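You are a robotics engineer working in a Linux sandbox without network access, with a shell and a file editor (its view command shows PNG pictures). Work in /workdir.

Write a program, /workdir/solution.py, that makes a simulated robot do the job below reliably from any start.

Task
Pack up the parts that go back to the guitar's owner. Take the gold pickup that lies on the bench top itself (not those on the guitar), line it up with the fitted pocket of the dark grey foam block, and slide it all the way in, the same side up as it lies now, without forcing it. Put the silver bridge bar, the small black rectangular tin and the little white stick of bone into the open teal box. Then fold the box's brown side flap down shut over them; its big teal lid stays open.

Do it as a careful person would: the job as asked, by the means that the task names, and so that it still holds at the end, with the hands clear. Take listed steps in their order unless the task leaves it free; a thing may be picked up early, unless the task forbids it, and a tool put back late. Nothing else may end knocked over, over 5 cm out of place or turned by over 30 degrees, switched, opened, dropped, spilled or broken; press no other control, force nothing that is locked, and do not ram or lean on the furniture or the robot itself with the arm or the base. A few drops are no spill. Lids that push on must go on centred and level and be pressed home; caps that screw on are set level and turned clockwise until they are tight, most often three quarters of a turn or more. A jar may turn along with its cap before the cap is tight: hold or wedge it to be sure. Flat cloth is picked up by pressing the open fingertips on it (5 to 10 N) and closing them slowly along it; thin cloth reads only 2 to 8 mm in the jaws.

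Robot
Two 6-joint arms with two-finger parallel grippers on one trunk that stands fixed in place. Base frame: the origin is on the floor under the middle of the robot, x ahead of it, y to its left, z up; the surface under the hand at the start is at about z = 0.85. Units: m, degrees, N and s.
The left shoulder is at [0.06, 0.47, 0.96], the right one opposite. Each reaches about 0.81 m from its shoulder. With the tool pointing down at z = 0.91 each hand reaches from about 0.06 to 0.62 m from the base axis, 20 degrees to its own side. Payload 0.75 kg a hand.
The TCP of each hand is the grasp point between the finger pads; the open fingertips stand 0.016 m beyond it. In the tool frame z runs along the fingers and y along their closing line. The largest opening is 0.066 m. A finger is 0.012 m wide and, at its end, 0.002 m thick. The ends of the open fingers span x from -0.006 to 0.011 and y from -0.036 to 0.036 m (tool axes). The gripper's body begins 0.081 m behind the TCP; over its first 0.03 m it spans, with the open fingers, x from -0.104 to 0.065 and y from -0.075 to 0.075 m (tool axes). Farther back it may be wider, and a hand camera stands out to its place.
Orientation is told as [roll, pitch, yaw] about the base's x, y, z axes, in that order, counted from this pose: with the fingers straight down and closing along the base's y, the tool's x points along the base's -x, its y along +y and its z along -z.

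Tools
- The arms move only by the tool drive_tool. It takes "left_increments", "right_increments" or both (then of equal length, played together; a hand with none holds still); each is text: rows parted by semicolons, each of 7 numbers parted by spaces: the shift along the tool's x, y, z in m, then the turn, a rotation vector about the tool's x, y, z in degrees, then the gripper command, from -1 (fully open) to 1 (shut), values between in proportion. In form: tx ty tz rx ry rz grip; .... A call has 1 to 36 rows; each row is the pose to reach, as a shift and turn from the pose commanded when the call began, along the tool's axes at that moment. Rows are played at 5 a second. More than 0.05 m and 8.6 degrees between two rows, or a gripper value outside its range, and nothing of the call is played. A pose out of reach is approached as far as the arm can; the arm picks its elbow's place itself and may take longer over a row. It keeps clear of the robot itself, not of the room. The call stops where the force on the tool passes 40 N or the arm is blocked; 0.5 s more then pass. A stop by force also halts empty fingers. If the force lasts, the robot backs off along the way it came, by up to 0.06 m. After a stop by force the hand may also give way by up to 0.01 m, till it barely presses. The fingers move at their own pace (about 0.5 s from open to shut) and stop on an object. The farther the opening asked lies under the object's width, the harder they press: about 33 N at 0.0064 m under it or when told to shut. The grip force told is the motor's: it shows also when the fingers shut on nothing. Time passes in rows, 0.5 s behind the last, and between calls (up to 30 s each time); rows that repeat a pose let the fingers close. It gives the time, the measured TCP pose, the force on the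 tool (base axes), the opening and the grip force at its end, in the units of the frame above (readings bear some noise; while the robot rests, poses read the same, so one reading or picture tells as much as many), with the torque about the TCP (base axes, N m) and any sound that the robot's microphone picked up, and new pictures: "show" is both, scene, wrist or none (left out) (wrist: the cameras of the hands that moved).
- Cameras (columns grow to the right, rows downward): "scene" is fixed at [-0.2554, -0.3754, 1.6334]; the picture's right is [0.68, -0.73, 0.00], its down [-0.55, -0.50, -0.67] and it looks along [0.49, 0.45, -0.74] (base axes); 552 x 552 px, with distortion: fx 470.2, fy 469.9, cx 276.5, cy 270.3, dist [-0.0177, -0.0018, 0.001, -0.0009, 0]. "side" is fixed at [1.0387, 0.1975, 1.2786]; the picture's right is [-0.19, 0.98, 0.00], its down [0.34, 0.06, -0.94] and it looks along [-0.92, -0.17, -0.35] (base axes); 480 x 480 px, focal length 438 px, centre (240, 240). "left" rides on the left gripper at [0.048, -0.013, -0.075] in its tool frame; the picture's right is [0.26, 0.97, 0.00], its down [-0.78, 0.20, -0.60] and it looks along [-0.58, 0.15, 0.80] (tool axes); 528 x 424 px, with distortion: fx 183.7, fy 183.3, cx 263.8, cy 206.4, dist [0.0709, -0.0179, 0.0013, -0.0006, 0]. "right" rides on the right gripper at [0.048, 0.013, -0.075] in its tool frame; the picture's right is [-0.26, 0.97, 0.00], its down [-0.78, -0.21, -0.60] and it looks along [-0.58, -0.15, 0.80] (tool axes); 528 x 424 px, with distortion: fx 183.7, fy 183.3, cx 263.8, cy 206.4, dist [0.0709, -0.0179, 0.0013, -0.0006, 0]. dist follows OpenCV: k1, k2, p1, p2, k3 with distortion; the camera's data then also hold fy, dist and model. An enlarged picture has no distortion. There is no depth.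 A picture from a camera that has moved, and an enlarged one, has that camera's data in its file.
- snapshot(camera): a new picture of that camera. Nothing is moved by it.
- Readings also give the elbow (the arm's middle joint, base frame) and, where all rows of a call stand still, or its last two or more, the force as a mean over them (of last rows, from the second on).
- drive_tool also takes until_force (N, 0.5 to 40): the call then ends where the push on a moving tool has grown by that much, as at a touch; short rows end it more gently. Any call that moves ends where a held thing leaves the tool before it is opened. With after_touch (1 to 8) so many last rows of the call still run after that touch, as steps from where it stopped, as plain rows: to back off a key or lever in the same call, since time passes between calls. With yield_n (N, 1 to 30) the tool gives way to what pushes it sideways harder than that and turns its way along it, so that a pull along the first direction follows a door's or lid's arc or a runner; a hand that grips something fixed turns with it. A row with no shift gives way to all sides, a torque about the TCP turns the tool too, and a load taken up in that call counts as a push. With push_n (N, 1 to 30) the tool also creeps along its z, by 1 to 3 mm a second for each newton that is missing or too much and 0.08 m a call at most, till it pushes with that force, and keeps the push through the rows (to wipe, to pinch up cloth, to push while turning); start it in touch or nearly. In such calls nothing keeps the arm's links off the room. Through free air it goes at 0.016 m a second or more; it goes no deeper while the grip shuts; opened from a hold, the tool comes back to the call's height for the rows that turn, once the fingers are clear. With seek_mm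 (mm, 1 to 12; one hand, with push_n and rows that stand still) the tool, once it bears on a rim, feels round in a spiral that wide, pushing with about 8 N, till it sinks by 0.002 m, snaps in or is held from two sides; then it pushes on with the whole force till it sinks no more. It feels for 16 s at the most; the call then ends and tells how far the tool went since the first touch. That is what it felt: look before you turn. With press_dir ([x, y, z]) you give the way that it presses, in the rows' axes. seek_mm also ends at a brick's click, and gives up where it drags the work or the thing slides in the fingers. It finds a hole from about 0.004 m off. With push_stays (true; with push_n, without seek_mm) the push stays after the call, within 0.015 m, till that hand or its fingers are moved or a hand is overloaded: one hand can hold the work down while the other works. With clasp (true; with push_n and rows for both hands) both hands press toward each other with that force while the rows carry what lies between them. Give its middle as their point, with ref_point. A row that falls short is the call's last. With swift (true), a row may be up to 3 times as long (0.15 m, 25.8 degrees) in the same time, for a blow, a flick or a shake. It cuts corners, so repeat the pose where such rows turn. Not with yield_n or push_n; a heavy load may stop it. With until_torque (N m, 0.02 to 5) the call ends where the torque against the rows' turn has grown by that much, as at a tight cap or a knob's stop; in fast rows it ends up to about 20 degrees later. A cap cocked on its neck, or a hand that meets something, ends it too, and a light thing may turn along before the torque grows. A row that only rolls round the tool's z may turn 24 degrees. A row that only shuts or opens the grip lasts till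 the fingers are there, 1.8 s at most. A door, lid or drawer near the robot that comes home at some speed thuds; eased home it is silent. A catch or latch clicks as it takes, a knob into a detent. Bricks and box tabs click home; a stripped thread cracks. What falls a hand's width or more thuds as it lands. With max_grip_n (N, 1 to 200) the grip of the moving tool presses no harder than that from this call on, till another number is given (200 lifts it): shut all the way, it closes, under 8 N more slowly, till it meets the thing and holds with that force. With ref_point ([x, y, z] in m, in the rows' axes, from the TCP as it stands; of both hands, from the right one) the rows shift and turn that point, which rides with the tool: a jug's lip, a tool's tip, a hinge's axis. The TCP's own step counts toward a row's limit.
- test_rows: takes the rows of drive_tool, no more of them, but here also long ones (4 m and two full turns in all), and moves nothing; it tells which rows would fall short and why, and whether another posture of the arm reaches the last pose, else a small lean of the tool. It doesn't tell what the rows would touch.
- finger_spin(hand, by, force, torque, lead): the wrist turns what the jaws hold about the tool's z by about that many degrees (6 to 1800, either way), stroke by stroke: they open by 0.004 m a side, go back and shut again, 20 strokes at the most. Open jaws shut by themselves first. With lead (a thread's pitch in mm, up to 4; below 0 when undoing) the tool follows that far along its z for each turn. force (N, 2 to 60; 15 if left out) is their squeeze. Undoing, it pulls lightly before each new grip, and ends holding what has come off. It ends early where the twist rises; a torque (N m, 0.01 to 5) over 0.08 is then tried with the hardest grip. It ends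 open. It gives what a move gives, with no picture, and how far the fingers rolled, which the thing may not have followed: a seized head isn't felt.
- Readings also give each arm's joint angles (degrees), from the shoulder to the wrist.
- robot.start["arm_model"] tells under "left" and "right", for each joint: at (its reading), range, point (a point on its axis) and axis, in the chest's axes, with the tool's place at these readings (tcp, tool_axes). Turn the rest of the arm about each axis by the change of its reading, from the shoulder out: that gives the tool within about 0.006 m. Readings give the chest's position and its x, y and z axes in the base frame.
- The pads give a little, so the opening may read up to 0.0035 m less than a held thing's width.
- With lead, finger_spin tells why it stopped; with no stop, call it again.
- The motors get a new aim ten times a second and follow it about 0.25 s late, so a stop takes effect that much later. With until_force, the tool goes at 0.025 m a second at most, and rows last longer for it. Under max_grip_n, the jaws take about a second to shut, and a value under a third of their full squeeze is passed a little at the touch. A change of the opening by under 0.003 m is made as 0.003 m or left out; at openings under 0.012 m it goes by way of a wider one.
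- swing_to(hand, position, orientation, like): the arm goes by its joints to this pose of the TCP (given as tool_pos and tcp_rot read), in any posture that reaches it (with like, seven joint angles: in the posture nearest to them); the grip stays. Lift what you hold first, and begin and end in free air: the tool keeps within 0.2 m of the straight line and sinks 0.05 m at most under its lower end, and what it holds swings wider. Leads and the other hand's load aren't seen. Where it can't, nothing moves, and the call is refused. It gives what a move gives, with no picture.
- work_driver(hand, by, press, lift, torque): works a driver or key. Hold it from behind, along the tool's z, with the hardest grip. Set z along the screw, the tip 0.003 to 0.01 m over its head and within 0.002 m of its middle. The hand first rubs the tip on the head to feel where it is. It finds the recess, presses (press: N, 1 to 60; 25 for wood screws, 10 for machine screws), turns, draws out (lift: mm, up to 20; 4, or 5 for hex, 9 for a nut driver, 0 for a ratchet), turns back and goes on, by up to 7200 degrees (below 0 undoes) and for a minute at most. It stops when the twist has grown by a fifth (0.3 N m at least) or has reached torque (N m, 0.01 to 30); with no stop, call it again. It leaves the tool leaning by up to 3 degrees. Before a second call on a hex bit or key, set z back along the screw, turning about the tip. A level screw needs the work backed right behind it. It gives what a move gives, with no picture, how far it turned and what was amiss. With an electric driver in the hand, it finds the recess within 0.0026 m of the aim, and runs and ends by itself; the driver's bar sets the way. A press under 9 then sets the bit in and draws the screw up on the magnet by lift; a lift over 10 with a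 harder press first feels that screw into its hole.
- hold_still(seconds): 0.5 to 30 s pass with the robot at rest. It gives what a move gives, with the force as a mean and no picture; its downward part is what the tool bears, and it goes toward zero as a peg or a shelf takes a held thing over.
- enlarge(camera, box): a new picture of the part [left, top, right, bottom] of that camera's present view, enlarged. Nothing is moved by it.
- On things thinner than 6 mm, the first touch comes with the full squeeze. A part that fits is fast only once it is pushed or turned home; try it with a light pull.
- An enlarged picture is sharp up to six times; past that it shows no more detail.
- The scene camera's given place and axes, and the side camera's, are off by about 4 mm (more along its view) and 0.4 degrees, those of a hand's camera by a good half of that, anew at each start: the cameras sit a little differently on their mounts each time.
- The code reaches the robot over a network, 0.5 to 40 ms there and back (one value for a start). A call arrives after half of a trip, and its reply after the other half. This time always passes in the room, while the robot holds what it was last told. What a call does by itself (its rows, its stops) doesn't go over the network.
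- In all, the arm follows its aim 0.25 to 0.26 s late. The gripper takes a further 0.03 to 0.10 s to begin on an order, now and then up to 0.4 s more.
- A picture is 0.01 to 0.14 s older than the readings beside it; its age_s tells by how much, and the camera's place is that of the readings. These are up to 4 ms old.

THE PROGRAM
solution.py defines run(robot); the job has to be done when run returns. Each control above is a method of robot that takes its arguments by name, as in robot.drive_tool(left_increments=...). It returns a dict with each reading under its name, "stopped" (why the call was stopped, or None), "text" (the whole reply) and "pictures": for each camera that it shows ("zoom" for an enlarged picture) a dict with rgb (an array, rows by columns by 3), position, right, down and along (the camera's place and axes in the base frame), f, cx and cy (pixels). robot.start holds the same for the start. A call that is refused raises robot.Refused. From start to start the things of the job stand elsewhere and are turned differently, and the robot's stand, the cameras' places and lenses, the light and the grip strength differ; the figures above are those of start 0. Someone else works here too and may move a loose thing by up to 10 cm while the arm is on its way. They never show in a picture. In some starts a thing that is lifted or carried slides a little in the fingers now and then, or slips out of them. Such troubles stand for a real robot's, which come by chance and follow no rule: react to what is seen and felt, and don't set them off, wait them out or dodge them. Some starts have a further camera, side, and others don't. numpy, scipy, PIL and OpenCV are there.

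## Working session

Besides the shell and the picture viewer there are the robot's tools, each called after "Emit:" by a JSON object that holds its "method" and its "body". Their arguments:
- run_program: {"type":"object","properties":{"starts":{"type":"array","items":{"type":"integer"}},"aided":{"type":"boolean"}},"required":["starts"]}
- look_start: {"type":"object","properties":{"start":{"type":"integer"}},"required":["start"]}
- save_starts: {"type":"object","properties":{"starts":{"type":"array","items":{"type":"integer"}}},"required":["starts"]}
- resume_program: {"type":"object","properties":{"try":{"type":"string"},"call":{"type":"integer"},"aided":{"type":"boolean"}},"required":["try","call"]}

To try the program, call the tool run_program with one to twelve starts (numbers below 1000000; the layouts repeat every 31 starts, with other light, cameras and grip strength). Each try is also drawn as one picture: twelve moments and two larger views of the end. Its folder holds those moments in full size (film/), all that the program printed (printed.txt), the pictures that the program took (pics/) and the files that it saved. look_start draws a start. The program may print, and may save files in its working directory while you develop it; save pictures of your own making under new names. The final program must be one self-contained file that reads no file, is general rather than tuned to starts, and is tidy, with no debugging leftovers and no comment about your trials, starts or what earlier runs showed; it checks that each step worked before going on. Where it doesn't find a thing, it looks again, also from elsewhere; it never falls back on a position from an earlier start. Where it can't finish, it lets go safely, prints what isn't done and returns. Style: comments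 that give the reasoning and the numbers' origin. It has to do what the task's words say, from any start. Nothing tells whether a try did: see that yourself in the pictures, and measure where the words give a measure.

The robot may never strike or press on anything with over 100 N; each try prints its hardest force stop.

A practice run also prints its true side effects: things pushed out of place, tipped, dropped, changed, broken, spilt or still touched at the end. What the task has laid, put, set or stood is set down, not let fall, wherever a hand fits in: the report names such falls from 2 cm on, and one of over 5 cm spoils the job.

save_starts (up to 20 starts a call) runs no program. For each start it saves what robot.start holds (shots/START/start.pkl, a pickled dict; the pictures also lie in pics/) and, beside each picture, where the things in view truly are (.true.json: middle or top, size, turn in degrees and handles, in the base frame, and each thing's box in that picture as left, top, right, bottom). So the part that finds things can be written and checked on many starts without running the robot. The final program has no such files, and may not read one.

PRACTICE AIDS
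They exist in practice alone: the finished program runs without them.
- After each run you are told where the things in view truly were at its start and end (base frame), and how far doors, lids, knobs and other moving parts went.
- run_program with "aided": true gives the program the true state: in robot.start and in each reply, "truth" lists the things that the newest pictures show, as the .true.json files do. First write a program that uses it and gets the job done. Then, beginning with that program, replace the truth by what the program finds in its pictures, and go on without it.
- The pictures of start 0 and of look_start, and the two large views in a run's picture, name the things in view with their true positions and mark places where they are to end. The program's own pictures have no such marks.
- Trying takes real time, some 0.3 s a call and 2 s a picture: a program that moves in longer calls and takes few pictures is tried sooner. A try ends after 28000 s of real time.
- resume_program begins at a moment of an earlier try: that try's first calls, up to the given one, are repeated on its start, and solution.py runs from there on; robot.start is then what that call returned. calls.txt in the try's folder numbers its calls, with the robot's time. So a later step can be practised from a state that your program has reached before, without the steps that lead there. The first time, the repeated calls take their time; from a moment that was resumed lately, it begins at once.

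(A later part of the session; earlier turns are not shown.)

```bash
cd /workdir && cat src/e_hand.py src/f_plan.py
```

```text
# ----------------------------------------------------------------------------
# The hand: its bulk, its camera, and getting about without touching anything
# ----------------------------------------------------------------------------

# Sections of a finger in the tool frame, mm: z, x from, x to, thickness.
FINGER = np.array([(-78, -30, 27, 24), (-56, -30, 27, 24), (-19, -15, 18, 19), (16, -6, 11, 3)])


def finger_balls(opening):
    """Both fingers as balls: rows of x, y, z and radius."""
    z, share, side = grid([14.5, 12, 9, 5, 0, -6, -13, -21, -31, -43, -56, -70], np.linspace(0, 1, 4), (1, -1))
    low, high, thick = (np.interp(z, FINGER[:, 0], column) for column in FINGER.T[1:])
    return np.c_[low + thick / 2 + share * (high - low - thick), side * (opening / MM + thick) / 2,
                 z, thick / 2] * MM


def packed_balls(*spans):
    """Balls of 13 mm that fill a block, given by its ranges in mm."""
    centres = grid(*(np.linspace(a + 10, b - 10, round((b - a - 20) / 15) + 1) for a, b in spans))
    return np.c_[np.transpose(centres), np.full(len(centres[0]), 13)] * MM


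BODY = np.vstack([packed_balls((-46, 30), (-76, 76), (-112, -78)),  # the fingers' rail
                  packed_balls((-106, -30), (-28, 28), (-150, -79)),  # the bracket opposite the camera
                  packed_balls((25, 66), (-28, 28), (-100, -62)),  # the camera
                  [(0, 0, z, 0.045) for z in (-0.13, -0.16, -0.19, -0.22)]])  # the wrist
FOREARM = np.array([(0, 0, z, 0.04) for z in np.arange(0.1, 0.3, 0.03)])
CLUTTER_X, CLUTTER_TOP = 0.49, TABLE + 0.06  # the guitar and the tools that lie behind the work


def fingertip_shape():
    """The ends of the open fingers as the hand camera sees them."""
    faces, blanks = [], []
    for side in (1, -1):
        tip = np.array([(-1.25, 0, 16), (9.1, 0, 16), (9.1, 2, 16)])
        waist = np.array([(-13.3, 3.2, -19), (17.5, 3.5, -19), (15.05, 19, -19)])
        tip, waist, root = ((ring + (0, 33, 0)) * (1, side, 1) for ring in (tip, waist, 1.3 * waist - 0.3 * tip))
        faces += walls(tip, waist, DARK)[1:]
        blanks += walls(waist, root, DARK)[1:]
    return Shape(faces, blanks, spacing=1.5)


def crowding(gap):
    """Cost of a clearance: nothing from 12 mm on, and ruled out at none."""
    return np.inf if gap <= 0 else max(0, 1 - gap / (12 * MM)) ** 2


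class Hand(Arm):
    def __init__(self, robot, side, things):
        super().__init__(robot, side)
        self.things = things
        self.camera = Camera(robot, side)
        self.mount = inverse(self.read) @ self.camera.plain.pose
        self.calibrated = False
        # The thing in the fingers, its pose in the tool frame, and the tool's pose as it was taken.
        self.load, self.hold, self.origin = None, None, None

    def masked(self, view, hide_load=True):
        """Mark the fingers, their feet and the load as in the way."""
        view.free[:] = 1
        for side in (1, -1):
            rings = [[(x, side * (self.width / 2 / MM + y), z + 1) for x in (low, high) for y in (-1, thick)]
                     for z, low, high, thick in FINGER[1:]]
            foot = [(x, side * y, -52) for x in (-60, 20) for y in (self.width / 2 / MM, 80)]
            for part in (rings[0] + rings[1], rings[1] + rings[2], foot):
                view.hide(carry(self.pose, np.array(part) * MM))
        if self.load and hide_load:
            view.hide(carry(self.pose @ self.hold, self.load.shape.points * 1.05))
        return view

    def look(self, points, hide_load=True):
        self.camera.plain.pose = self.pose @ self.mount
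        return self.masked(self.camera.zoom(points), hide_load)

    def hide_arm(self, view):
        """Mark the arm as in the way of a fixed camera: its bright trim can pass for the bone."""
        forearm, tool = self.frames(self.q)
        joints = np.array([self.shoulder - (0, 0, 0.12), self.shoulder, forearm[:3, 3],
                           (tool @ shift(z=-self.links[2]))[:3, 3], (tool @ shift(z=-0.06))[:3, 3]])
        for ends in zip(joints, joints[1:]):
            view.hide(np.vstack([end + 0.035 * CORNERS for end in ends]))

    def faces(self, thing):
        """Whether most of the thing is in the camera's picture, and near."""
        view = self.masked_plain()
        return (view.shows(view.pixels(thing.outline())).mean() > 0.6
                and np.linalg.norm((thing.pose - view.pose)[:3, 3]) < 0.35 and self.sees(self.q, thing.marks(), [thing]))

    def masked_plain(self):
        self.camera.plain.pose = self.pose @ self.mount
        return self.masked(self.camera.plain)

    def sight_fingers(self):
        """Fit the open fingers, which tell how the camera really sits on the hand."""
        shape = fingertip_shape()
        self.camera.plain.pose = self.mount
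        view = self.camera.zoom(shape.points * (1.3, 1.2, 1.3))
        return best_of(Sighting(view, shape, start, np.repeat([2.5 * MM, 1e-5], 3), 4 * MM)
                       for start in shift(*grid(*[(-3.5 * MM, 0, 3.5 * MM)] * 3)))

    def gap(self, centres, radii, ignore=(), wary=True):
        """Least distance from balls to the known things, less the doubt about their places."""
        solids = [(thing.pose @ frame, half, 2 if thing.seen_by is self else 10 if self.calibrated else 25)
                  for thing in self.things if thing.pose is not None and thing not in ignore
                  for frame, half in thing.solids]
        if not solids:
            return np.inf
        frames, halves, doubts = (np.array(part) for part in zip(*solids))
        frames = inverse(frames)
        local = frames[:, :3, :3] @ centres.reshape(-1, 3).T + frames[:, :3, 3:]
        outside = np.maximum(np.abs(local) - halves[..., None], 0)
        distance = np.sqrt((outside * outside).sum(1)) - wary * doubts[:, None] * MM
        return (distance.min(0).reshape(centres.shape[:-1]) - radii).min()

    def clearance(self, q, opening=None, ignore=()):
        """Least room around fingers, load, hand and forearm over a stack of joint angles."""
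        forearm, tool = self.frames(q)
        front = finger_balls(self.width if opening is None else opening)
        if self.load:
            points = carry(self.hold, self.load.shape.points[::4])
            front = np.vstack([front, np.c_[points, np.full(len(points), MM)]])
        body = np.concatenate([carry(tool, BODY[:, :3]), carry(forearm, FOREARM[:, :3])], 1)
        radii = np.r_[BODY[:, 3], FOREARM[:, 3]]
        ground = np.where(body[..., 0] + radii > CLUTTER_X, CLUTTER_TOP, TABLE + 0.01)
        return min((body[..., 2] - radii - ground).min(), self.gap(body, radii),
                   self.gap(carry(tool, front[:, :3]), front[:, 3], ignore))

    def sees(self, q, points, ignore=()):
        """Whether nothing stands between the camera and the points."""
        eye = (self.pose_at(q) @ self.mount)[:3, 3]
        return self.gap(np.linspace(points + 0.05 * (eye - points), eye, 60), 0, ignore, wary=False) > 2 * MM

    def choose(self, paths, costs, extra_cost, purpose):
        """The cheapest of many tool paths that the arm can follow: its index and joint angles.

        Costs count in radians of lean. extra_cost(index, joint angles) is dear to
        work out, so it is asked only of paths that can still win.
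        """
        q = self.joints_for(paths)
        spare = self.spare(q).min(-1)
        costs = costs + 0.3 * np.clip(1 - spare / (15 * DEG), 0, 1) + 0.02 * np.abs(q[:, 0, 5] - self.q[5])
        best, least = None, np.inf
        for index in np.argsort(costs):
            if costs[index] >= least:
                break
            if spare[index] > 0:
                total = costs[index] + extra_cost(index, q[index])
                if total < least:
                    best, least = index, total
        if best is None:
            raise Trouble(f"the {self.side} hand has no room to {purpose}")
        return best, q[best]

    def heading(self, point):
        """A turn about z that makes x point from the shoulder toward the point."""
        return turn("z", np.arctan2(*(point - self.shoulder)[1::-1]))

    def vantage(self, points, distance, outward=0, sideways=0, spin=0, ignore=()):
        """Joint angles that aim the fingers at the points, as near as may be to the view asked for."""
        point = points.mean(0)
        leans = np.arange(-40, 51, 10)
        far, out, side, spun = grid((1, 1.3, 1.7), leans, leans[:-1], np.arange(-150, 151, 30))
        poses = (shift(*point) @ self.heading(point) @ turn("y", -out * DEG) @ turn("x", side * DEG)
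                 @ turn("z", spun * DEG) @ DOWN @ shift(z=-far * distance))
        costs = 0.7 * (far - 1) + (np.hypot(out - outward, side - sideways) + 0.15 * np.abs(spun - spin)) * DEG

        def extra_cost(_, q):
            return crowding(self.clearance(q) - 8 * MM) if self.sees(q[0], points, ignore) else np.inf

        return self.choose(poses[:, None], costs, extra_cost, "look")[1][0]

    def exits(self, q, height):
        """Postures at that height above and around q, leaning out as far as reach needs."""
        pose = self.pose_at(q)
        heading = self.heading(pose[:3, 3])
        leaned = heading @ turn("y", -np.arange(0, 50, 8) * DEG) @ heading.T @ shift(*-pose[:3, 3]) @ pose
        back = self.joints_for(pose @ shift(z=max(height - pose[2, 3], 0) / pose[2, 2]))
        if self.spare(back) > 2 * DEG:
            yield 0, back
        for aside, way in [(0, 0), *zip(*grid((0.05, 0.11, 0.18), np.arange(8) * 45 * DEG))]:
            x, y = pose[:2, 3] + aside * np.array([np.cos(way), np.sin(way)])
            postures = self.joints_for(shift(x, y, max(height, pose[2, 3])) @ leaned)
            yield from ((aside, posture) for posture in postures[self.spare(postures) > 2 * DEG][:1])

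    def route(self, goal):
        """The lowest way to goal that keeps 15 mm from things, or as much as its ends do."""
        ends = np.array([self.q, goal])
        room = min(15 * MM, self.clearance(ends) - 2 * MM)
        x, _, z = (self.pose_at(ends) @ TIP)[:, :3, 3].T
        low = z.min()
        # A load stays over the bare bench, where it can be taken up again should it slip.
        bare = self.things[0].zone[0] + (0.04, 0)
        near, far = (min(bare[0], x.min() - 0.01), max(bare[1], x.max() + 0.01)) if self.load else (-1, 1)

        def clear(a, b):
            steps = self.subdivide([a, b], 0.015)
            x, _, z = (self.pose_at(steps) @ TIP)[:, :3, 3].T
            return z.min() > low - 8 * MM and near < x.min() and x.max() < far and self.clearance(steps) >= room

        if clear(*ends):
            return [goal]
        for height in np.arange(low + 0.035, TABLE + 0.34, 0.025):
            outs, ins = ([way for way in self.exits(end, height) if clear(end, way[1])] for end in ends)
            for (_, a), (_, b) in sorted(((a, b) for a in outs for b in ins), key=lambda p: p[0][0] + p[1][0]):
                if clear(a, b):
                    return [a, b, goal]
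        raise Trouble(f"the {self.side} hand finds no free way")

    def travel(self, goal):
        self.follow(self.route(goal))

    def draw_back(self, distance):
        """Leave along the fingers or straight up, whichever is freer; stop short under an overhang."""
        ways, choices = np.linspace(0.3, 1, 5) * distance, []
        for q in self.joints_for(np.array([self.pose @ shift(z=-ways), shift(z=ways) @ self.pose])):
            for k, way in enumerate(ways):
                room = min(8 * MM, self.clearance(q[k:k + 1]), self.clearance(q[:k + 1], ignore=self.things))
                choices.append((room + 0.05 * way + min(self.spare(q[k]), 0), q[k]))
        self.follow([max(choices, key=lambda choice: choice[0])[1]], 0.012)

    def go_straight(self, poses, stride=0.01, free=True):
        """Follow tool poses that lie close together."""
        q = self.joints_for(np.array(poses))
        if self.spare(q).min() < -2 * DEG:
            raise Trouble(f"the {self.side} hand cannot reach")
        self.follow(q, stride, free)


# ----------------------------------------------------------------------------
# Choosing how to take, seat, set down and fold. Each plan weighs many tool
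# paths and gives back the one that leans least and has room and reach.
# ----------------------------------------------------------------------------

FINGER_ROOM = 12 * MM  # the fingers open this much wider than the thing
RELEASE = 7 * MM  # and this much to let go of it
LIFT = 38 * MM  # a first lift, which keeps a part below the overhang of lid and flap
# Where each part is to lie in the box (x, y, yaw; x toward the wall farthest from the arm).
# Apart, they leave room for the fingers.
SLOTS = {"bridge": (0.05, 0, np.pi / 2), "tin": (-0.008, -0.032, 0), "bone": (-0.008, 0.016, 0)}
HOVER = np.array([75, 50, 25, 12, 0]) * MM  # heights of an approach, along the tool


def plan_grasp(hand, thing, onward=None):
    """Returns the tool pose in the thing's frame and the width between the fingers.

    onward(hold) adds the cost of what is to be done with the thing, held that way.
    """
    length, width = thing.size[:2]
    if thing.name == "pickup":
        # The fingers cannot enter the pocket, so they leave its lowest 6 mm free.
        along, spin, pitch, roll = grid([0], (0, 180), np.arange(-30, 31, 10), [0])
        height = 6 * MM
    else:
        along, spin, pitch, roll = grid(np.arange(-3, 4) * length / 8, (0, 180, 90, 270),
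                                        np.arange(-48, 49, 12), np.arange(-30, 31, 10))
        height = 1.5 * MM
    endwise = spin % 180 == 90
    widths = np.where(endwise, length, width)
    pitch, roll = pitch * DEG, roll * DEG
    height = height + 6 * MM * np.abs(np.sin(pitch)) + (widths / 2 + 2 * MM) * np.abs(np.sin(roll))
    grasps = (shift(along, 0, height) @ turn("z", spin * DEG) @ turn("y", pitch) @ turn("x", roll)
              @ DOWN @ inverse(TIP))
    costs = np.abs(pitch) + 3 * np.abs(roll) + 2.5 * np.abs(along) / length + 0.7 * endwise
    costs[(widths + FINGER_ROOM > WIDE_OPEN) | (endwise & (along != 0)) | (height > 0.75 * thing.size[2])] = np.inf

    def extra_cost(index, q):
        cost = crowding(hand.clearance(q, widths[index] + FINGER_ROOM, ignore=[thing]))
        return cost + onward(inverse(grasps[index])) if onward and cost < np.inf else cost

    best, _ = hand.choose(thing.pose @ grasps[:, None] @ shift(z=-HOVER), costs, extra_cost,
                          f"take the {thing.name}")
    return grasps[best], widths[best]


def plan_dragging(hand, thing):
    """Tool poses that set the shut fingertips on a hemmed-in thing and slide it toward open bench."""
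    leans = np.arange(-60, 61, 12) * DEG
    along, lean_x, lean_y, spin = grid((0, -0.3, 0.3), leans, leans, np.arange(0, 360, 30) * DEG)
    presses = (thing.pose @ shift(along * thing.size[0], 0, thing.size[2])
               @ turn("x", lean_x) @ turn("y", lean_y) @ turn("z", spin) @ DOWN @ inverse(TIP))

    def tightness(_, q):
        return crowding(hand.clearance(q, 0, ignore=[thing]))

    purpose = f"drag the {thing.name} out"
    best, _ = hand.choose(presses[:, None] @ shift(z=-HOVER[1:]), np.hypot(lean_x, lean_y) + np.abs(along),
                          tightness, purpose)
    way, far = grid(np.arange(0, 360, 20) * DEG, (0.025, 0.05))
    steps = far[:, None] * np.linspace(0, 1, 4)
    slides = shift(np.cos(way)[:, None] * steps, np.sin(way)[:, None] * steps)
    outlines = carry(slides @ thing.pose, thing.upright.points[::8])
    gaps = np.array([[hand.gap(points, 0, [thing], wary=False) for points in slide] for slide in outlines])
    # What counts is the room above where it ends, up to the height of the hand's body.
    columns = (slides[:, -1] @ thing.pose)[:, None, :3, 3] + np.outer((0.01, 0.05, 0.09, 0.13), (0, 0, 1))
    costs = -20 * np.array([min(hand.gap(column, 0, [thing], wary=False), 0.1) for column in columns])
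    near, far = thing.zone[0] + (0.03, 0)
    x = outlines[:, -1, :, 0]
    costs[(gaps[:, 1:].min(1) <= 0) | (x.min(1) < near) | (x.max(1) > far)] = np.inf
    slide, _ = hand.choose(slides @ presses[best], costs, tightness, purpose)
    return slides[slide] @ presses[best]


def seating_poses(corner):
    """The pickup's way into the pocket, in the foam's frame; corner is a pair of signs.

    It has only 0.8 mm of play a side, less than the arm can aim. So it is tipped
    until one corner hangs lowest, that corner is dipped in 3 mm short of the
    pocket's corner and slid home, and then the pickup is levelled while it leans
    on those two walls, which square it up.
    """
    # Inward from the pocket's corner and above the rim (mm), share of the tilt.
    inward, above, tilt = np.array([(3, 22, 1), (3, 6, 1), (3, -3, 1), (-0.5, -3, 1), (-1.2, -3, 0.5),
                                    (-2, -3.5, 0), (-1.2, -7, 0)]).T
    sx, sy = corner
    return (shift(sx * (POCKET[0] / 2 - inward) * MM, sy * (POCKET[1] / 2 - inward) * MM, (FOAM_TOP + above) * MM)
            @ turn("y", sx * tilt * 5.5 * DEG) @ turn("x", -sy * tilt * 10 * DEG)
            @ shift(-sx * PICKUP_BODY[0] / 2 * MM, -sy * PICKUP_BODY[1] / 2 * MM))


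def plan_seating(hand, foam, hold):
    """Returns the pickup's poses in the foam's frame, and what they cost."""
    ways = np.array([seating_poses(corner) @ turn("z", spin)
                     for corner in zip(*grid((1, -1), (1, -1))) for spin in (0, np.pi)])
    paths = foam.pose @ ways @ inverse(hold)

    def extra_cost(_, q):
        return crowding(hand.clearance(q, PICKUP_BODY[1] * MM + FINGER_ROOM, ignore=[foam]))

    best, q = hand.choose(paths, 0.3 * np.arccos(-paths[:, 0, 2, 2]), extra_cost, "seat the pickup")
    return ways[best], extra_cost(best, q)


def plan_placing(hand, box):
    """Tool poses in the box's frame that lower the load to the floor, as near its slot as may be.

    The fingers widen upward, so near a wall the hand has to lean away from it.
    """
    far = np.round(yaw_of(inverse(box.pose) @ hand.heading(box.pose[:3, 3])) / (90 * DEG)) * 90 * DEG
    slot = turn("z", far) @ flat(*SLOTS[hand.load.name])
    places, leans = np.arange(-44, 45, 8) * MM, np.arange(-24, 25, 8) * DEG
    x, y, yaw, lean_x, lean_y = grid(places, places, np.arange(0, 360, 30) * DEG, leans, leans)
    parts = shift(x, y) @ turn("x", lean_x) @ turn("y", lean_y) @ turn("z", yaw)
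    corners = carry(parts, np.transpose(grid((-0.5, 0.5), (-0.5, 0.5), [0])) * hand.load.size)
    tools = parts @ inverse(hand.hold)
    tips = carry(tools, finger_balls(hand.width + RELEASE)[:8, :3])
    drop = -np.minimum(corners[..., 2].min(1), tips[..., 2].min(1) - MM)  # of its middle, once let go
    costs = (20 * np.hypot(x - slot[0, 3], y - slot[1, 3]) + 10 * hand.load.size[0] * np.abs(np.sin(yaw - yaw_of(slot)))
             + 25 * drop + 0.3 * np.hypot(lean_x, lean_y))
    # The load stays 5 mm from the walls, and the fingers cross the rim well inside it.
    fits = ((np.abs(corners[..., :2]).max((1, 2)) < 57 * MM) & (drop < 12 * MM)
            & (np.abs((tools @ shift(z=-0.04))[:, :2, 3]).max(1) < 36 * MM))
    paths = shift(z=np.array([72, 50, 32, 16, BOX_FLOOR]) * MM + drop[fits, None]) @ tools[fits, None]
    packed = [thing for thing in hand.things if thing.small]

    def extra_cost(_, q):  # at worst a fingertip may brush a part that lies in the box already
        if hand.clearance(q, hand.width + RELEASE, ignore=packed) <= 0:
            return np.inf
        return min(crowding(hand.clearance(q, hand.width + RELEASE)), 2)

    best, _ = hand.choose(box.pose @ paths, costs[fits], extra_cost, f"set the {hand.load.name} down")
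    return paths[best]


def fingertip_arc(start):
    """The shut fingertips' way from behind the flap to its closed place: x, z from the hinge.

    Up to upright the flap's edge rides on the side of the fingers, which rise a
    little faster than it does, so that they lift it and do not shove the light
    box. From there the tips press on its back, 48 mm from the hinge, and they aim
    8 mm past shut, which presses the flap home with about 8 N.
    """
    angle = np.linspace(start, 0, 13)
    raised = np.clip((angle - 90 * DEG) / (36 * DEG), 0, 1)
    radius = np.interp(angle, [80 * DEG, 90 * DEG], [48, 61.7])
    drop = np.interp(angle, [80 * DEG, 90 * DEG], [0, 12]) + 6 * raised
    arc = np.c_[radius * np.cos(angle) - 9 * np.sin(angle), radius * np.sin(angle) - drop]
    behind = arc[0] + (-10 * np.sin(start), 8 * max(np.cos(start), 0))
    return np.vstack([behind + (0, 35), behind + (0, 12), behind, arc, arc[-1] - (0, 8)])


def plan_folding(hands, box, start):
    """Which hand is to fold the flap down from the angle start, and its tool poses in the box's frame."""
    y, spin, out, side = grid((-20, -35, 0), np.arange(0, 360, 30) * DEG, np.arange(0, 41, 10) * DEG,
                              np.arange(-20, 21, 10) * DEG)
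    x, z = (fingertip_arc(start) + FLAP_HINGE[[0, 2], 3]).T
    solids, seen_by, plans = box.solids, box.seen_by, []
    for hand, change in zip(hands, (0, 0.3)):  # changing hands has to be worth it
        heading = turn("z", -yaw_of(box.pose)) @ hand.heading(box.pose[:3, 3])
        turns = heading @ turn("y", -out) @ turn("x", side) @ heading.T @ turn("z", spin) @ DOWN
        paths = shift(x * MM, y[:, None] * MM, z * MM) @ turns[:, None] @ inverse(TIP)
        # The fingers' backs slope, and so does a hand that leans over the flap: both would bear down on it.
        costs = (np.hypot(out, side) + 0.4 * np.abs(np.sin(spin)) + 3 * np.maximum(-turns[:, 0, 2], 0)
                 + 0.004 * np.abs(y + 20))
        box.solids, box.seen_by = solids[:-1], hand  # the flap itself is to be touched
        try:
            best, q = hand.choose(box.pose @ paths, costs, lambda _, q: crowding(hand.clearance(q, 0)), "fold")
            plans.append((change + costs[best] + crowding(hand.clearance(q, 0)), hand, paths[best]))
        except Trouble:
            continue
        finally:
            box.solids, box.seen_by = solids, seen_by
    if not plans:
        raise Trouble("neither hand has room to fold the flap")
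    return min(plans, key=lambda plan: plan[0])[1:]
```

```bash
cd /workdir && cat src/g_eyes.py
```

```text
# ----------------------------------------------------------------------------
# Finding the things
# ----------------------------------------------------------------------------

LIKELY, ENOUGH, SURE = 0.45, 0.55, 0.75  # shares of a thing's edges that are found


def reddish(colours):
    return colours[..., 0] > 1.3 * colours[..., 1] + 5


def bench_edge(view):
    """The x at which the bench top begins: just beyond its reddish wooden lip."""
    x = np.arange(0.12, 0.4, 2 * MM)
    pixels = view.pixels(np.transpose(grid(x, np.arange(-0.5, 0.5, 0.01), [TABLE])))
    share = (reddish(look_up(view.image, pixels)) & view.shows(pixels)).reshape(len(x), -1).mean(1)
    return x[share >= 0.6 * share.max()].max() if share.max() > 0.15 else x[0]


def level(pose, z=TABLE):
    return flat(*pose[:2, 3], yaw_of(pose), z)


def apart(thing, a, b):
    """How far the thing's corners lie from each other at the two poses."""
    corners = np.transpose(grid((-0.5, 0.5), (-0.5, 0.5), [0])) * thing.size
    return np.linalg.norm(carry(a, corners) - carry(b, corners), axis=1).max()


def over(thing, points, border=0.0):
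    """Which of the points lie within the thing's outline, seen from above."""
    return (np.abs(carry(inverse(thing.pose), points)[:, :2]) < thing.size[:2] / 2 + border).all(1)


def doubts(hand, thing):
    """How far a thing may be off its guess, off the bench and out of level, by who looks."""
    height, tilt = (5, 0.6) if hand is None else (1.5, 0.6) if hand.calibrated else (12, 4)
    if thing.handled and not thing.small:  # a dropped pickup may lean on the foam
        height, tilt = 6, 10
    return np.array([10 * MM, 10 * MM, height * MM, tilt * DEG, tilt * DEG, 8 * DEG])


def around(point, radius):
    return point[:2, None] + (-radius, radius)


def cells_for(thing, things, zone):
    """Where in the zone the thing could lie: on the bench, in the box or on the foam."""
    x_range = np.clip(zone[0], *thing.zone[0] + (0, 0.04))
    cells = np.transpose(grid(np.arange(*x_range, thing.grain), np.arange(*zone[1], thing.grain), [TABLE]))
    under, height = (things[0], BOX_FLOOR) if thing.small else (things[1], FOAM_TOP)
    if thing.handled and under.pose is not None:
        cells[over(under, cells), 2] += height * MM
    return cells


def mask_decoys(view, thing, things, hand):
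    """Hide what has rims like a bar or a stick: the other things, the bench's lip and the studded mat."""
    for other in things if thing.small else things[:1]:
        confirmed = hand and other.seen_by is hand
        if other.pose is not None and other is not thing and (confirmed or things.index(other) < things.index(thing)):
            for frame, half in other.solids:
                view.hide(carry(other.pose @ frame, CORNERS * (half + (2.5 if confirmed else 8) * MM)))
    if thing.small:
        grey, behind = view.image.mean(-1), thing.zone[0, 1]
        mat = (view.bench_x() > behind) & (grey < 0.5 * np.percentile(grey, 90))
        stud = 3 * MM * view.focal / (view.pose[2, 3] - TABLE)  # in pixels
        for decoy, border in ((reddish(view.image), 2), (mat, int(stud) + 2)):
            view.free[cv2.dilate(decoy.astype(np.uint8), np.ones((2 * border + 1,) * 2)) > 0] = 0
    return view


def search(view, thing, cells, hand):
    """The best fit of the thing on any of the cells, or None if none of them is in view."""
    def fit_from(shape, pose):
        return Sighting(view, shape, pose, doubts(hand, thing), 1.5 * thing.grain)

    fits = [(fit_from(shape, pose), score) for shape in thing.shapes()
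            for pose, score in likely_poses(view, shape, cells, thing.yaws, thing.grain, 5)]
    if not fits:
        return None
    best = max(fits, key=lambda fit: fit[0].support + fit[1])[0]
    # A poor fit may have caught a wrong edge: start it again from close by.
    steps = np.array([(0, 1), (0, -1), (1, 0), (-1, 0)]) * thing.grain if best.support < SURE else []
    return best_of([best, *(fit_from(shape, best.guess @ shift(*step)) for step in steps for shape in thing.shapes())])


def resting_pose(pose, thing, box):
    """Things lie level on the bench or the box's floor; only the pickup may get onto the foam."""
    if thing.small:
        return level(pose, TABLE + BOX_FLOOR * MM * (box.pose is not None and over(box, pose[None, :3, 3])[0]))
    return pose if thing.handled and pose[2, 3] > TABLE + 5 * MM else level(pose)


def spot(hand, thing, radius=0.03):
    """Look for the thing within radius of where it was, without moving. Returns the sighting."""
    view = mask_decoys(hand.look(thing.outline(radius / 2)), thing, hand.things, hand)
    doubt, least = doubts(hand, thing), 0.2
    if thing.seen_by is hand and not thing.small:  # a few edges tell that it has stayed put
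        doubt, least = doubt * (0.4, 0.4, 1, 1, 1, 0.3), 0.07
    fit = Sighting(view, thing.shape, thing.pose, doubt, 1.5 * thing.grain, least)
    if fit.support < SURE:
        other = search(view, thing, cells_for(thing, hand.things, around(thing.pose[:, 3], radius)), hand)
        fit = other if other and other.support > fit.support + 0.05 else fit
    if fit.support < ENOUGH:
        return None
    thing.shape, thing.pose = fit.shape, resting_pose(fit.pose, thing, hand.things[0])
    thing.seen_by = hand if hand.calibrated else None
    if hand.calibrated and not thing.small:  # the seen height of a broad thing tells what error the arm has left
        thing.pose[2, 3] = fit.pose[2, 3]
    return fit


def as_look(hand, thing, fit):
    """A sighting as the calibration takes it.

    Blur and glare shift edges by up to a millimetre, which spoils distance and
    tilt the more, the narrower the thing is. Its bearing stays good.
    """
    eye, share = (inverse(fit.pose) @ fit.view.pose)[:3, 3], MM / thing.size[1]
    covariance = fit.covariance + np.diag(np.repeat([0.5 * MM, 0.2 * DEG], 3) ** 2 + (0, 0, 0, share ** 2, share ** 2, 0))
    covariance[:3, :3] += np.outer(eye, eye) * share ** 2
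    return hand.motors, inverse(hand.pose) @ fit.pose, covariance


def sweep(thing, things, zone, look, hand=None):
    """A likely pose of the thing in a stretch of the bench, or None. look(points) takes the picture."""
    frame = np.transpose(grid(*zone, (TABLE, TABLE + np.ptp(thing.shape.points[:, 2]))))
    fit = search(mask_decoys(look(frame), thing, things, hand), thing, cells_for(thing, things, zone), hand)
    return resting_pose(fit.pose, thing, things[0]) if fit and fit.support > LIKELY else None


def sight_load(hand):
    """See how the pickup sits in the fingers: they fix its yaw and roll, but it may slide and pitch."""
    held, shape = hand.pose @ hand.hold, hand.load.shape
    view = hand.look(carry(held, shape.points * 1.3), hide_load=False)
    doubt = [4 * MM, MM, 3 * MM, 2 * DEG, 6 * DEG, 2 * DEG]
    fit = Sighting(view, shape, held, doubt, 5 * MM)
    if fit.support < 0.65:
        for along, down, pitch in zip(*grid((-7, 0, 7), (0, 5), (-14, 0, 14))):
            other = Sighting(view, shape, held @ shift(along * MM, 0, -down * MM) @ turn("y", pitch * DEG),
                             doubt, 5 * MM)
            fit = other if other.support > fit.support + 0.05 else fit
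    if fit.support < LIKELY:
        raise Trouble("the pickup cannot be made out in the fingers")
    hand.hold = inverse(hand.pose) @ fit.pose
    return fit.pose


def height_in_pocket(pose, foam):
    """How high above the bench the highest corner of the pickup's underside is."""
    return carry(inverse(foam) @ pose, rectangle(*PICKUP_BODY[:2], 0) * MM)[:, 2].max()


def is_seated(hand, pickup, foam):
    """Whether the pickup lies on the pocket's floor; the walls fix all but its height and tilt."""
    seat = foam @ shift(z=POCKET_FLOOR * MM)
    view = hand.look(carry(seat, pickup.shape.points * 1.4))
    fit = Sighting(view, pickup.shape, seat, [0.7 * MM, 0.7 * MM, 6 * MM, 3 * DEG, 3 * DEG, DEG], 6 * MM)
    return fit.support > ENOUGH and height_in_pocket(fit.pose, foam) < (POCKET_FLOOR + 4) * MM


def flap_angle(hand, box):
    """Measure how far the flap stands open, and bring the box's pose and shape up to date."""
    view = hand.look(box.outline(0.01))
    angles = np.array([0, 10, 25, 45, 70, 100, 126]) * DEG
    fit = best_of(Sighting(view, box_shape(angle), box.pose, doubts(hand, box), 12 * MM) for angle in angles)
    if fit.support < ENOUGH:
        return None
    hinge = fit.pose @ in_metres(FLAP_HINGE)
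    only_hinge = np.array([0.5 * MM, 0.5 * MM, 0.5 * MM, 0.2 * DEG, 15 * DEG, 0.2 * DEG])
    # The box's walls can pass for a half-shut flap, so the angles in between need better
    # evidence. Seen edge-on, a flap cannot be told from the rim at all.
    eye = (inverse(hinge) @ view.pose)[:3, 3]
    facing = np.abs(np.sin(np.arctan2(eye[2], eye[0]) - angles)) > 0.2
    flaps = {angle: Sighting(view, flap_shape(angle), hinge @ turn("y", -angle), only_hinge, 6 * MM, 0.15)
             for angle in angles[facing]}
    flap = flaps[max(flaps, key=lambda angle: flaps[angle].support + 0.15 * (angle in (0, angles[-1])))]
    if flap.support < ENOUGH:
        return None
    angle = -as_step(inverse(hinge) @ flap.pose)[4]
    box.pose, box.seen_by, box.shape, box.solids = level(fit.pose), hand, box_shape(angle), box_solids(angle)
    return angle
```

```bash
cd /workdir && cat src/h_job.py; cat dev/hook.py
```

```text
# ----------------------------------------------------------------------------
# The job
# ----------------------------------------------------------------------------

# Views for calibration: share of the usual distance, and outward lean, sideways lean and spin in degrees.
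STUDY_VIEWS = [(1.35, 0, 0, 0), (0.9, -10, 22, 60), (0.9, -10, -22, -70), (0.8, 25, 0, -20),
               (1.1, 10, 15, -40), (1.1, 10, -15, 40), (1.25, 0, 0, 90)]
TRIES = 10
SHUT = 6 * DEG  # the angle of a flap that lies flat is measured to about 2 degrees


class Job:
    def __init__(self, robot):
        self.cameras = [Camera(robot, name) for name in ("scene", "side") if name in robot.start["pictures"]]
        self.things = make_things(bench_edge(self.cameras[0].plain))
        self.box, self.foam, self.pickup, *self.parts = self.things
        self.left, self.right = (Hand(robot, side, self.things) for side in ("left", "right"))
        self.hand = self.left  # only one hand is over the work at a time

    # ---- Getting ready

    def rest_posture(self, hand):
        """Drawn in before its own shoulder, above the box's lid and out of the other's way."""
        return hand.joints_for(shift(0.25, 1.05 * hand.shoulder[1], TABLE + 0.25) @ DOWN)

    def park(self):
        hand = self.hand
        if hand.load:
            self.put_back()
        hand.travel(self.rest_posture(hand))
        hand.set_opening(WIDE_OPEN)

    def use(self, hand):
        if hand is not self.hand:
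            self.park()
            self.hand = hand
        if not hand.calibrated:
            self.study(self.foam if hand is self.left else self.box, 4)
        return hand

    def wake(self):
        """Rise clear of the lid, whose place is not known yet, and find the cameras' true seats."""
        for self.hand in (self.right, self.left):
            hand = self.hand
            hand.follow([next(hand.exits(hand.q, TABLE + 0.27))[1], self.rest_posture(hand)])
            sightings = [hand.sight_fingers()]
            for spin in (60, -60):  # a dark thing behind the fingers can blot out their edges
                if best_of(sightings).support < 0.9:
                    hand.follow([self.rest_posture(hand) + (0, 0, 0, 0, 0, spin * DEG)])
                    sightings.append(hand.sight_fingers())
            hand.mount = inverse(best_of(sightings).pose) @ hand.mount

    def survey(self):
        """A first idea of where the things lie; each is looked at closely before it is touched."""
        for thing in self.things:
            for camera in self.cameras:
                if thing.pose is None:
                    thing.pose = self.overlook(thing, thing.zone, camera)
        if self.box.pose is None:  # nothing low may be approached before the tall lid is found
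            self.locate(self.box)

    def study(self, thing, count):
        """Look at a thing from several sides. That the looks must agree calibrates the arm there."""
        hand, looks = self.hand, []
        if thing.pose is None:
            self.locate(thing)
        anchor = thing.pose[:2, 3]
        for share, *angles in STUDY_VIEWS:
            hand.travel(hand.vantage(thing.marks(), share * thing.distance, *angles, ignore=[thing]))
            look = as_look(hand, thing, spot(hand, thing, 0.08) or self.locate(thing))
            for looks in (looks + [look], [look]):  # it may have been moved, or a look was wrong
                hand.studies[thing] = anchor, looks
                offset, pose, worst = hand.calibrate()
                if worst < 6:
                    break
            hand.offset, thing.pose = offset, pose
            if len(looks) == count:
                hand.calibrated, thing.seen_by = True, hand
                return
        del hand.studies[thing]
        raise Trouble(f"the {hand.side} hand's looks at the {thing.name} do not agree")

    def prepare(self, hand, thing, count):
        """The arm's errors change across the bench, so it is calibrated wherever it is to work."""
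        self.use(hand)
        if thing not in hand.studies:
            self.study(thing, count)

    # ---- Looking

    def overlook(self, thing, zone, camera):
        """Search the zone with a fixed camera."""
        def look(points):
            view = camera.zoom(points)
            self.left.hide_arm(view)
            self.right.hide_arm(view)
            return view

        return sweep(thing, self.things, zone, look)

    def scan(self, thing, point, distance):
        """Search the bench around the point with the hand's camera."""
        try:
            posture = self.hand.vantage(np.array([[*point[:2], TABLE + 0.01]]), distance, ignore=[thing])
        except Trouble:
            return None
        self.hand.travel(posture)
        return sweep(thing, self.things, around(point, 0.55 * distance), self.hand.look, self.hand)

    def guesses(self, thing):
        """Places where the thing may be: where it was, then wherever a camera finds its like."""
        last = thing.pose
        yield last
        if last is not None:  # it is moved by 10 cm at the most, and seldom bounces farther
            yield self.scan(thing, last[:3, 3], 0.25)
        zone = thing.zone + [(0, 0.04), (-0.08, 0.08)]
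        for camera in self.cameras:
            yield self.overlook(thing, zone, camera)
        points = np.transpose(grid(zone[0].mean() + np.array([-0.08, 0.08]),
                                   np.linspace(*zone[1] + (0.08, -0.08), 4), [TABLE]))
        if thing is not self.box and self.box.pose is not None:  # in it, and under its lid and flap
            sides = np.array([(0, 0, 0), (1, 0, 0), (-1, 0, 0), (0, 1, 0), (0, -1, 0)])
            points = np.vstack([points, carry(self.box.pose, 0.09 * sides)])
        middle = zone.mean(1) if last is None else last[:2, 3]
        for point in sorted(points, key=lambda point: np.linalg.norm(point[:2] - middle)):
            yield self.scan(thing, point, 0.2 if thing.small else 0.26)

    def inspect(self, thing, radius):
        """Go and look closely at the thing's supposed place. Returns the sighting or None."""
        try:
            posture = self.hand.vantage(thing.marks(), thing.distance, ignore=[thing])
        except Trouble:
            return None
        self.hand.travel(posture)
        return spot(self.hand, thing, radius)

    def locate(self, thing):
        """A fresh, close sighting of the thing."""
        hand, last = self.hand, thing.pose
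        fit = last is not None and hand.faces(thing) and spot(hand, thing)
        if fit:
            return fit
        for guess in self.guesses(thing):
            if guess is not None:
                thing.pose, thing.seen_by = guess, None
                fit = self.inspect(thing, 0.05)
                if fit:
                    return fit
                thing.pose = last
        thing.pose = None if thing.small else last
        raise Trouble(f"the {thing.name} is not to be seen")

    def check_stayed(self, thing, planned):
        """A look on the way: someone may have moved the thing since the plan was made."""
        hand, posture = self.hand, self.hand.q
        seen = spot(hand, thing)
        stepped_back = not seen and thing is self.box  # from close above, the fingers may hide its rim
        if not (self.inspect(thing, 0.1) if stepped_back else seen):
            if hand.load:  # nothing is carried about on a search
                self.put_back()
            self.locate(thing)
            raise Trouble(f"the {thing.name} had to be looked for")
        if apart(thing, thing.pose, planned) > 12 * MM:
            raise Trouble(f"the {thing.name} is not where it was")
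        if stepped_back:
            hand.travel(posture)

    def in_box(self, part):
        return part.pose is not None and over(self.box, part.pose[None, :3, 3])[0]

    # ---- Taking and letting go

    def drag(self, thing):
        """Press the shut fingertips on the thing and slide it out to where the fingers fit round it."""
        hand = self.hand
        path = plan_dragging(hand, thing)
        hand.set_opening(0)
        hand.travel(hand.joints_for(path[0] @ shift(z=-HOVER[1])))
        hand.go_straight(path[0] @ shift(z=-HOVER[2:4]))
        hand.settle(hand.joints_for(path[0] @ shift(z=-HOVER[3])))
        for depth in np.array([4, 6, 8]) * MM:  # till it is held back enough to press with about 10 N
            if hand.touch_down(hand.joints_for(shift(z=-depth) @ path[0])) > 2.5 * MM:
                break
        thing.pose, thing.handled = path[-1] @ inverse(path[0]) @ thing.pose, True
        hand.go_straight(shift(z=-depth) @ path, 0.004, free=False)

    def take(self, thing, onward=None):
        hand, planned = self.hand, thing.pose
        try:
            grasp, width = plan_grasp(hand, thing, onward)
        except Trouble:
            self.drag(thing)
            raise
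        hand.set_opening(width + FINGER_ROOM)
        hand.travel(hand.joints_for(planned @ grasp @ shift(z=-HOVER[0])))
        for height in HOVER[2:4]:
            if not spot(hand, thing) or apart(thing, thing.pose, planned) > 12 * MM:
                raise Trouble(f"the {thing.name} is not where it was")
            hand.go_straight([thing.pose @ grasp @ shift(z=-height)])
        hand.settle(hand.joints_for(thing.pose @ grasp @ shift(z=-HOVER[3])))
        if hand.touch_down(hand.joints_for(thing.pose @ grasp)) > 5 * MM:
            raise Trouble(f"the fingers landed on something at the {thing.name}")
        hand.set_opening(0)
        thing.handled = True
        if not max(width - 5 * MM, MM) < hand.width < width + 4 * MM:  # the pads give by up to 3.5 mm
            raise Trouble(f"the fingers missed the {thing.name}")
        hand.load, hand.hold, hand.origin = thing, inverse(grasp), thing.pose @ grasp
        thing.pose, thing.fallen = None, False
        hand.go_straight(hand.origin @ shift(z=-np.array([0.015, LIFT])))

    def let_go(self, floor):
        """Open the fingers a little; the load stays below them, on a floor of that height."""
        hand = self.hand
        hand.set_opening(min(max(hand.width + RELEASE + 2 * MM, 13 * MM), WIDE_OPEN))
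        hand.load.pose, hand.load.seen_by = level(hand.pose @ hand.hold, floor), None
        hand.load = None

    def put_back(self):
        """Set the load down where it was taken."""
        hand = self.hand
        above = hand.origin @ shift(z=-LIFT)
        floor = (hand.origin @ hand.hold)[2, 3]
        hand.travel(hand.joints_for(above))
        hand.touch_down(hand.joints_for(hand.origin))
        self.let_go(floor)
        hand.go_straight([above])

    # ---- The steps

    def seat_pickup(self):
        hand, foam, pickup = self.use(self.left), self.foam, self.pickup

        def onward(hold):
            try:
                return plan_seating(hand, foam, hold)[1]
            except Trouble:
                return np.inf

        if not hand.load:
            if pickup.handled and is_seated(hand, pickup, self.locate(foam).pose):
                return
            self.locate(pickup)
            self.take(pickup, onward)
        try:
            sight_load(hand)
            way, _ = plan_seating(hand, foam, hand.hold)
        except Trouble:  # it has slid too far in the fingers: take it afresh
            self.put_back()
            raise
        planned = foam.pose
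        hand.travel(hand.joints_for(planned @ way[0] @ inverse(hand.hold)))
        for step in way[1:3]:  # the camera sees pocket and pickup together, so its own errors cancel
            self.check_stayed(foam, planned)
            sight_load(hand)
            tool = foam.pose @ step @ inverse(hand.hold)
            hand.go_straight([tool], 0.005)
            hand.settle(hand.joints_for(tool))
        tools = foam.pose @ way @ inverse(hand.hold)
        hand.go_straight(tools[3:-1], 0.002, free=False)
        hand.touch_down(hand.joints_for(tools[-1]))
        if height_in_pocket(sight_load(hand), foam.pose) > (FOAM_TOP - 2.5) * MM:
            raise Trouble("the pickup has not entered the pocket")
        self.let_go(TABLE + POCKET_FLOOR * MM)
        hand.draw_back(0.05)
        if not is_seated(hand, pickup, self.locate(foam).pose):
            raise Trouble("the pickup has not slid all the way in")

    def pack(self, part):
        hand, box = self.use(self.right), self.box
        if hand.load not in (None, part):
            self.put_back()
        if not hand.load:
            self.locate(part)
            if self.in_box(part) and not part.fallen:
                return
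            part.fallen = False  # what fell into the box gets one try at being laid down properly
            self.take(part)
        path, planned = plan_placing(hand, box), box.pose
        hand.travel(hand.joints_for(planned @ path[0]))
        self.check_stayed(box, planned)
        hand.go_straight(box.pose @ path[:-1])
        if hand.touch_down(hand.joints_for(box.pose @ path[-1])) > 12 * MM:
            raise Trouble(f"the {part.name} has not reached the box's floor")
        self.let_go(TABLE + BOX_FLOOR * MM)
        hand.go_straight(box.pose @ path[-2::-1])
        hand.set_opening(hand.opening + 0.015)
        self.locate(part)
        if not self.in_box(part):
            raise Trouble(f"the {part.name} is not in the box")

    def look_at_flap(self):
        """Its angle, seen from a slant across the hinge, where the height of its edge shows."""
        hand, box = self.hand, self.box
        hand.set_opening(WIDE_OPEN)
        for slant in (20, -20, 0):
            across = (hand.heading(box.pose[:3, 3]).T @ box.pose)[:2, 0]
            hand.travel(hand.vantage(box.marks(), 0.14, *slant * across * np.sign(across[0]), ignore=[box]))
            angle = flap_angle(hand, box)
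            if angle is not None:
                return angle
        self.locate(box)
        raise Trouble("the flap cannot be made out")

    def fold_flap(self):
        box, angle = self.box, self.look_at_flap()
        if angle < SHUT:
            return
        hand, path = plan_folding((self.hand, self.left if self.hand is self.right else self.right), box, angle)
        if hand is not self.hand:
            self.use(hand)
            self.look_at_flap()
        planned = box.pose
        hand.set_opening(0)
        hand.travel(hand.joints_for(planned @ path[0]))
        self.check_stayed(box, planned)
        hand.go_straight(box.pose @ path[:3])
        hand.go_straight(box.pose @ path[3:], 0.006, free=False)
        hand.play([hand.command] * 4)  # a moment for the fold to set
        box.shape, box.solids = box_shape(0), box_solids(0)
        hand.draw_back(0.04)
        if self.look_at_flap() > SHUT:
            raise Trouble("the flap is not shut")

    # ---- Trying again

    def recover(self):
        """After trouble: note a lost load, and draw back from whatever is near."""
        hand = self.hand
        if hand.load:
            hand.set_opening(0)
            if hand.width < 2 * MM:
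                hand.load.fallen = True
                self.let_go(TABLE)
        elif hand.opening == 0 and hand.width > MM:  # shut on something that it should not hold
            hand.set_opening(min(hand.width + FINGER_ROOM, WIDE_OPEN))
        depth = TABLE + 0.085 - hand.pose[2, 3]
        if depth > 0:
            hand.draw_back(depth)
        if not hand.load and hand.clearance(hand.q[None], WIDE_OPEN) > 0:
            hand.set_opening(WIDE_OPEN)  # out of the camera's way

    def persist(self, step, *arguments, tries=TRIES):
        """Repeat a step till it works. Each step starts from what it finds."""
        for attempt in range(tries + 1):
            try:
                if attempt:
                    self.recover()
                if attempt < tries:
                    step(*arguments)
                    return True
            except Trouble as trouble:
                print(f"Trouble: {trouble}.")
        return False

    def run(self):
        """Returns what is not done."""
        self.persist(self.wake)
        self.persist(self.survey, tries=2)
        self.persist(self.prepare, self.left, self.box, 2, tries=2)
        self.persist(self.prepare, self.left, self.pickup, 3, tries=2)
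        undone = [] if self.persist(self.seat_pickup) else ["the pickup is not seated in the foam"]
        for part in self.parts:  # all three are seen closely first, so that taking one does not knock another
            self.persist(self.prepare, self.right, part, 3, tries=2)
        # The second round looks at each part once more before the flap hides it.
        packed = {part: self.persist(self.pack, part, tries=tries) for tries in (TRIES, 2) for part in self.parts}
        undone += [f"the {part.name} is not seen in the box" for part in self.parts if not packed[part]]
        left_out = self.hand.load or any(part.pose is not None and not self.in_box(part) for part in self.parts)
        if left_out or not self.persist(self.fold_flap):
            undone.append("the flap is not shut")
        if not self.persist(self.park, tries=3):
            undone.append("the hand is not clear")
        return undone


def run(robot):
    undone = Job(robot).run()
    print("Not done: " + "; ".join(undone) + "." if undone else "Done.")


# ---- dev hooks
import pickle, traceback, time
np.set_printoptions(suppress=True, linewidth=200, precision=1)
NAMES={'box':'pickup box','foam block':'foam tray pocket','pickup':'new neck pickup','bridge':'nickel guitar bridge','tin':'pick tin','bone':'bone nut blank'}
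LOG=[]; TRUTH={}; RAW={}; STATE={'tag':'','t':0}
def note_truth(r):
    for x in r.get('truth') or []:
        if x['name'] in('box flap','box lid','pick tin lid'):
            if abs(RAW.get(x['name'],x['now'])-x['now'])>1: print('   truth',x['name'],x['now'])
            RAW[x['name']]=x['now']
        if x['name']=='new neck pickup': RAW['pu']=(x['foot_top_z'],x['tilt'])
        for k,n in NAMES.items():
            if x['name']==n:
                T=flat(*(x.get('centre') or x['top'])[:2],x['yaw']*DEG)
                if k in TRUTH and np.linalg.norm((T-TRUTH[k])[:2,3])>.0025: print('   truth moved',k,(T-TRUTH[k])[:2,3]/MM,'yaw',round((yaw_of(T)-yaw_of(TRUTH[k]))/DEG),x.get('foot_top_z'),x.get('tilt'))
                TRUTH[k]=T
class Tap:
    def __init__(s,robot): s.Refused=robot.Refused; s.r=robot; s.start=robot.start; note_truth(robot.start)
    def enlarge(s,**k):
        r=s.r.enlarge(**k); note_truth(r); STATE['pic']=r['pictures']['zoom']; STATE['n']=STATE.get('n',0)+1; return r
    def drive_tool(s,**k):
        r=s.r.drive_tool(**k); STATE['t']=r['time']; STATE['last']=r
        if r['stopped']: print('   STOPPED',r['stopped'])
        return r
    def __getattr__(s,n): return getattr(s.r,n)
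_zoom=Camera.zoom
def zoom(self,points):
    v=_zoom(self,points); p=STATE['pic']
    v.rec=dict(tag=STATE['tag'],cam=self.name,jpg=cv2.imencode('.png',p['rgb'])[1],f=p['f'],cx=p['cx'],cy=p['cy'],pose=v.pose.copy(),truth=dict(TRUTH),fits=[],free=None,t=STATE['t']); LOG.append(v); return v
Camera.zoom=zoom
def dump():
    for v in LOG: v.rec['free']=np.packbits(v.free)
    pickle.dump(MOVES,open('moves.pkl','wb')); LOG[0].rec['edge']=STATE['edge']
    pickle.dump([v.rec for v in LOG],open('log.pkl','wb'))
def err(name,pose):
    if name not in TRUTH: return ''
    d=as_step(inverse(TRUTH[name])@pose); y=d[5]/DEG
    if name not in('box','foam block'): y=(yaw_of(pose)-yaw_of(TRUTH[name]))/DEG; y=(y+90)%180-90
    return f'err {(pose-TRUTH[name])[:3,3]/MM} yaw {y:.1f}'
_spot=spot
def spot(hand,thing,radius=.03):
    STATE['tag']='spot '+thing.name; g=thing.pose; seen=thing.seen_by is hand; f=_spot(hand,thing,radius); r=LOG[-1].rec; r.update(seen=seen,handled=thing.handled,guess=g,radius=radius,motors=hand.motors.copy(),mount=hand.mount.copy(),offset=hand.offset.copy(),width=hand.width,calibrated=hand.calibrated,load=hand.load and hand.load.name)
    if f: r['fits'].append((thing.name,f.pose,f.support))
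    print(f'  [{len(LOG)-1}] t{STATE["t"]:.0f} {hand.side[0]} spot {thing.name}',f'{f.support:.2f}{" tipped" if f.shape in thing.tipped else ""} d{(f.pose-g)[:3,3]/MM} {err(thing.name,f.pose)}' if f else 'NONE'); return f
def wrap(cls,name,after):
    f=getattr(cls,name)
    def g(self,*a,**k):
        STATE['tag']=name; r=f(self,*a,**k); after(self,r,*a,**k); return r
    setattr(cls,name,g)
wrap(Hand,'sight_fingers',lambda s,r:print('  fingers',s.side,r.pose[:3,3]/MM,round(r.support,2)))
wrap(Arm,'calibrate',lambda s,r:print('  calib',r[0]/DEG,'worst %.1f'%r[2]))
_sl=sight_load
def sight_load(hand):
    STATE['tag']='load'; g=hand.pose@hand.hold
    try: p=_sl(hand)
    finally: LOG[-1].rec.update(held=g,tool=hand.pose)
    rel=inverse(hand.things[1].pose)@p; s=[f.support for f in FITS[-20:] if f.pose is p][0]; LOG[-1].rec['fits'].append(('pickup',p,s))
    e=Rotation.from_matrix(rel[:3,:3]).as_euler('xyz',degrees=True); h=inverse(TIP@DOWN)@hand.hold
    print(f'  [{len(LOG)-1}] load {s:.2f} hold',h[:3,3]/MM,Rotation.from_matrix(h[:3,:3]).as_euler('xyz',degrees=True),'in foam',rel[:3,3]/MM,e,RAW.get('pu')); return p
FITS=[]
wrap(Sighting,'__init__',lambda s,r,*a,**k:(FITS.append(s),FITS.__delitem__(slice(0,-40))))
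_is=is_seated
def is_seated(hand,pickup,foam):
    STATE['tag']='seated'; r=_is(hand,pickup,foam); f=FITS[-1]; LOG[-1].rec['fits'].append(('pickup',f.pose,f.support)); LOG[-1].rec['foam']=foam
    print(f'  [{len(LOG)-1}] seated {r} {f.support:.2f} h {height_in_pocket(f.pose,foam)/MM:.1f}',RAW.get('pu')); return r
MOVES=[]
wrap(Arm,'play',lambda s,r,c:MOVES.append(dict(side=s.side,commands=np.array(c),motors=s.motors.copy(),slack=s.slack.copy(),droop=s.lags[:,0].copy(),band=s.lags[:,1].copy(),load=s.load and s.load.name,z=s.pose[2,3],F=STATE['last'][s.side+'_contact_force'],t=STATE['t'])))
wrap(Arm,'touch_down',lambda s,r,q:print('  touch miss',s.miss(q)/MM,'F',STATE['last'][s.side+'_contact_force']))
wrap(Arm,'set_opening',lambda s,r,o:o or print(f'  grip {s.width/MM:.1f}'))
def after_follow(s,r,path,stride=0,free=True):
    if not free and stride!=.005: print('  contact move miss',s.miss(path[-1])/MM,'F',STATE['last'][s.side+'_contact_force'])
wrap(Arm,'follow',after_follow)

_sweep=sweep
def sweep(thing,things,zone,look,hand=None):
    STATE['tag']='sweep '+thing.name; p=_sweep(thing,things,zone,look,hand); r=LOG[-1].rec; r.update(handled=thing.handled,zone=zone,calibrated=hand and hand.calibrated)
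    if p is not None: r['fits'].append((thing.name,p,0))
    print(f'  [{len(LOG)-1}] sweep {r["cam"]} {thing.name}',err(thing.name,p) if p is not None else 'NONE'); return p
_fa=flap_angle
def flap_angle(hand,box):
    STATE['tag']='flap'; g=box.pose
    try: a=_fa(hand,box); print(f'  [{len(LOG)-1}] flap',a and round(a/DEG,1),RAW.get('box flap'),'box',err('box',box.pose)); return a
    finally: LOG[-1].rec.update(guess=g,flap=RAW.get('box flap'))
_persist=Job.persist
def persist(self,step,*a,**k):
    print('==',step.__name__,[x.name for x in a if hasattr(x,'name')],'t',STATE['t'],'cpu %.0f'%time.process_time()); r=_persist(self,step,*a,**k)
    if not r: print('== FAILED')
    return r
Job.persist=persist
def run(robot):
    job=Job(Tap(robot))
    STATE['edge']=job.box.zone[0,0]+.01
    try: print('UNDONE',job.run(),RAW,'t',STATE['t'])
    except Exception: traceback.print_exc(file=__import__('sys').stdout)
    finally: dump(); print((' '*70+'\n')*36)
```

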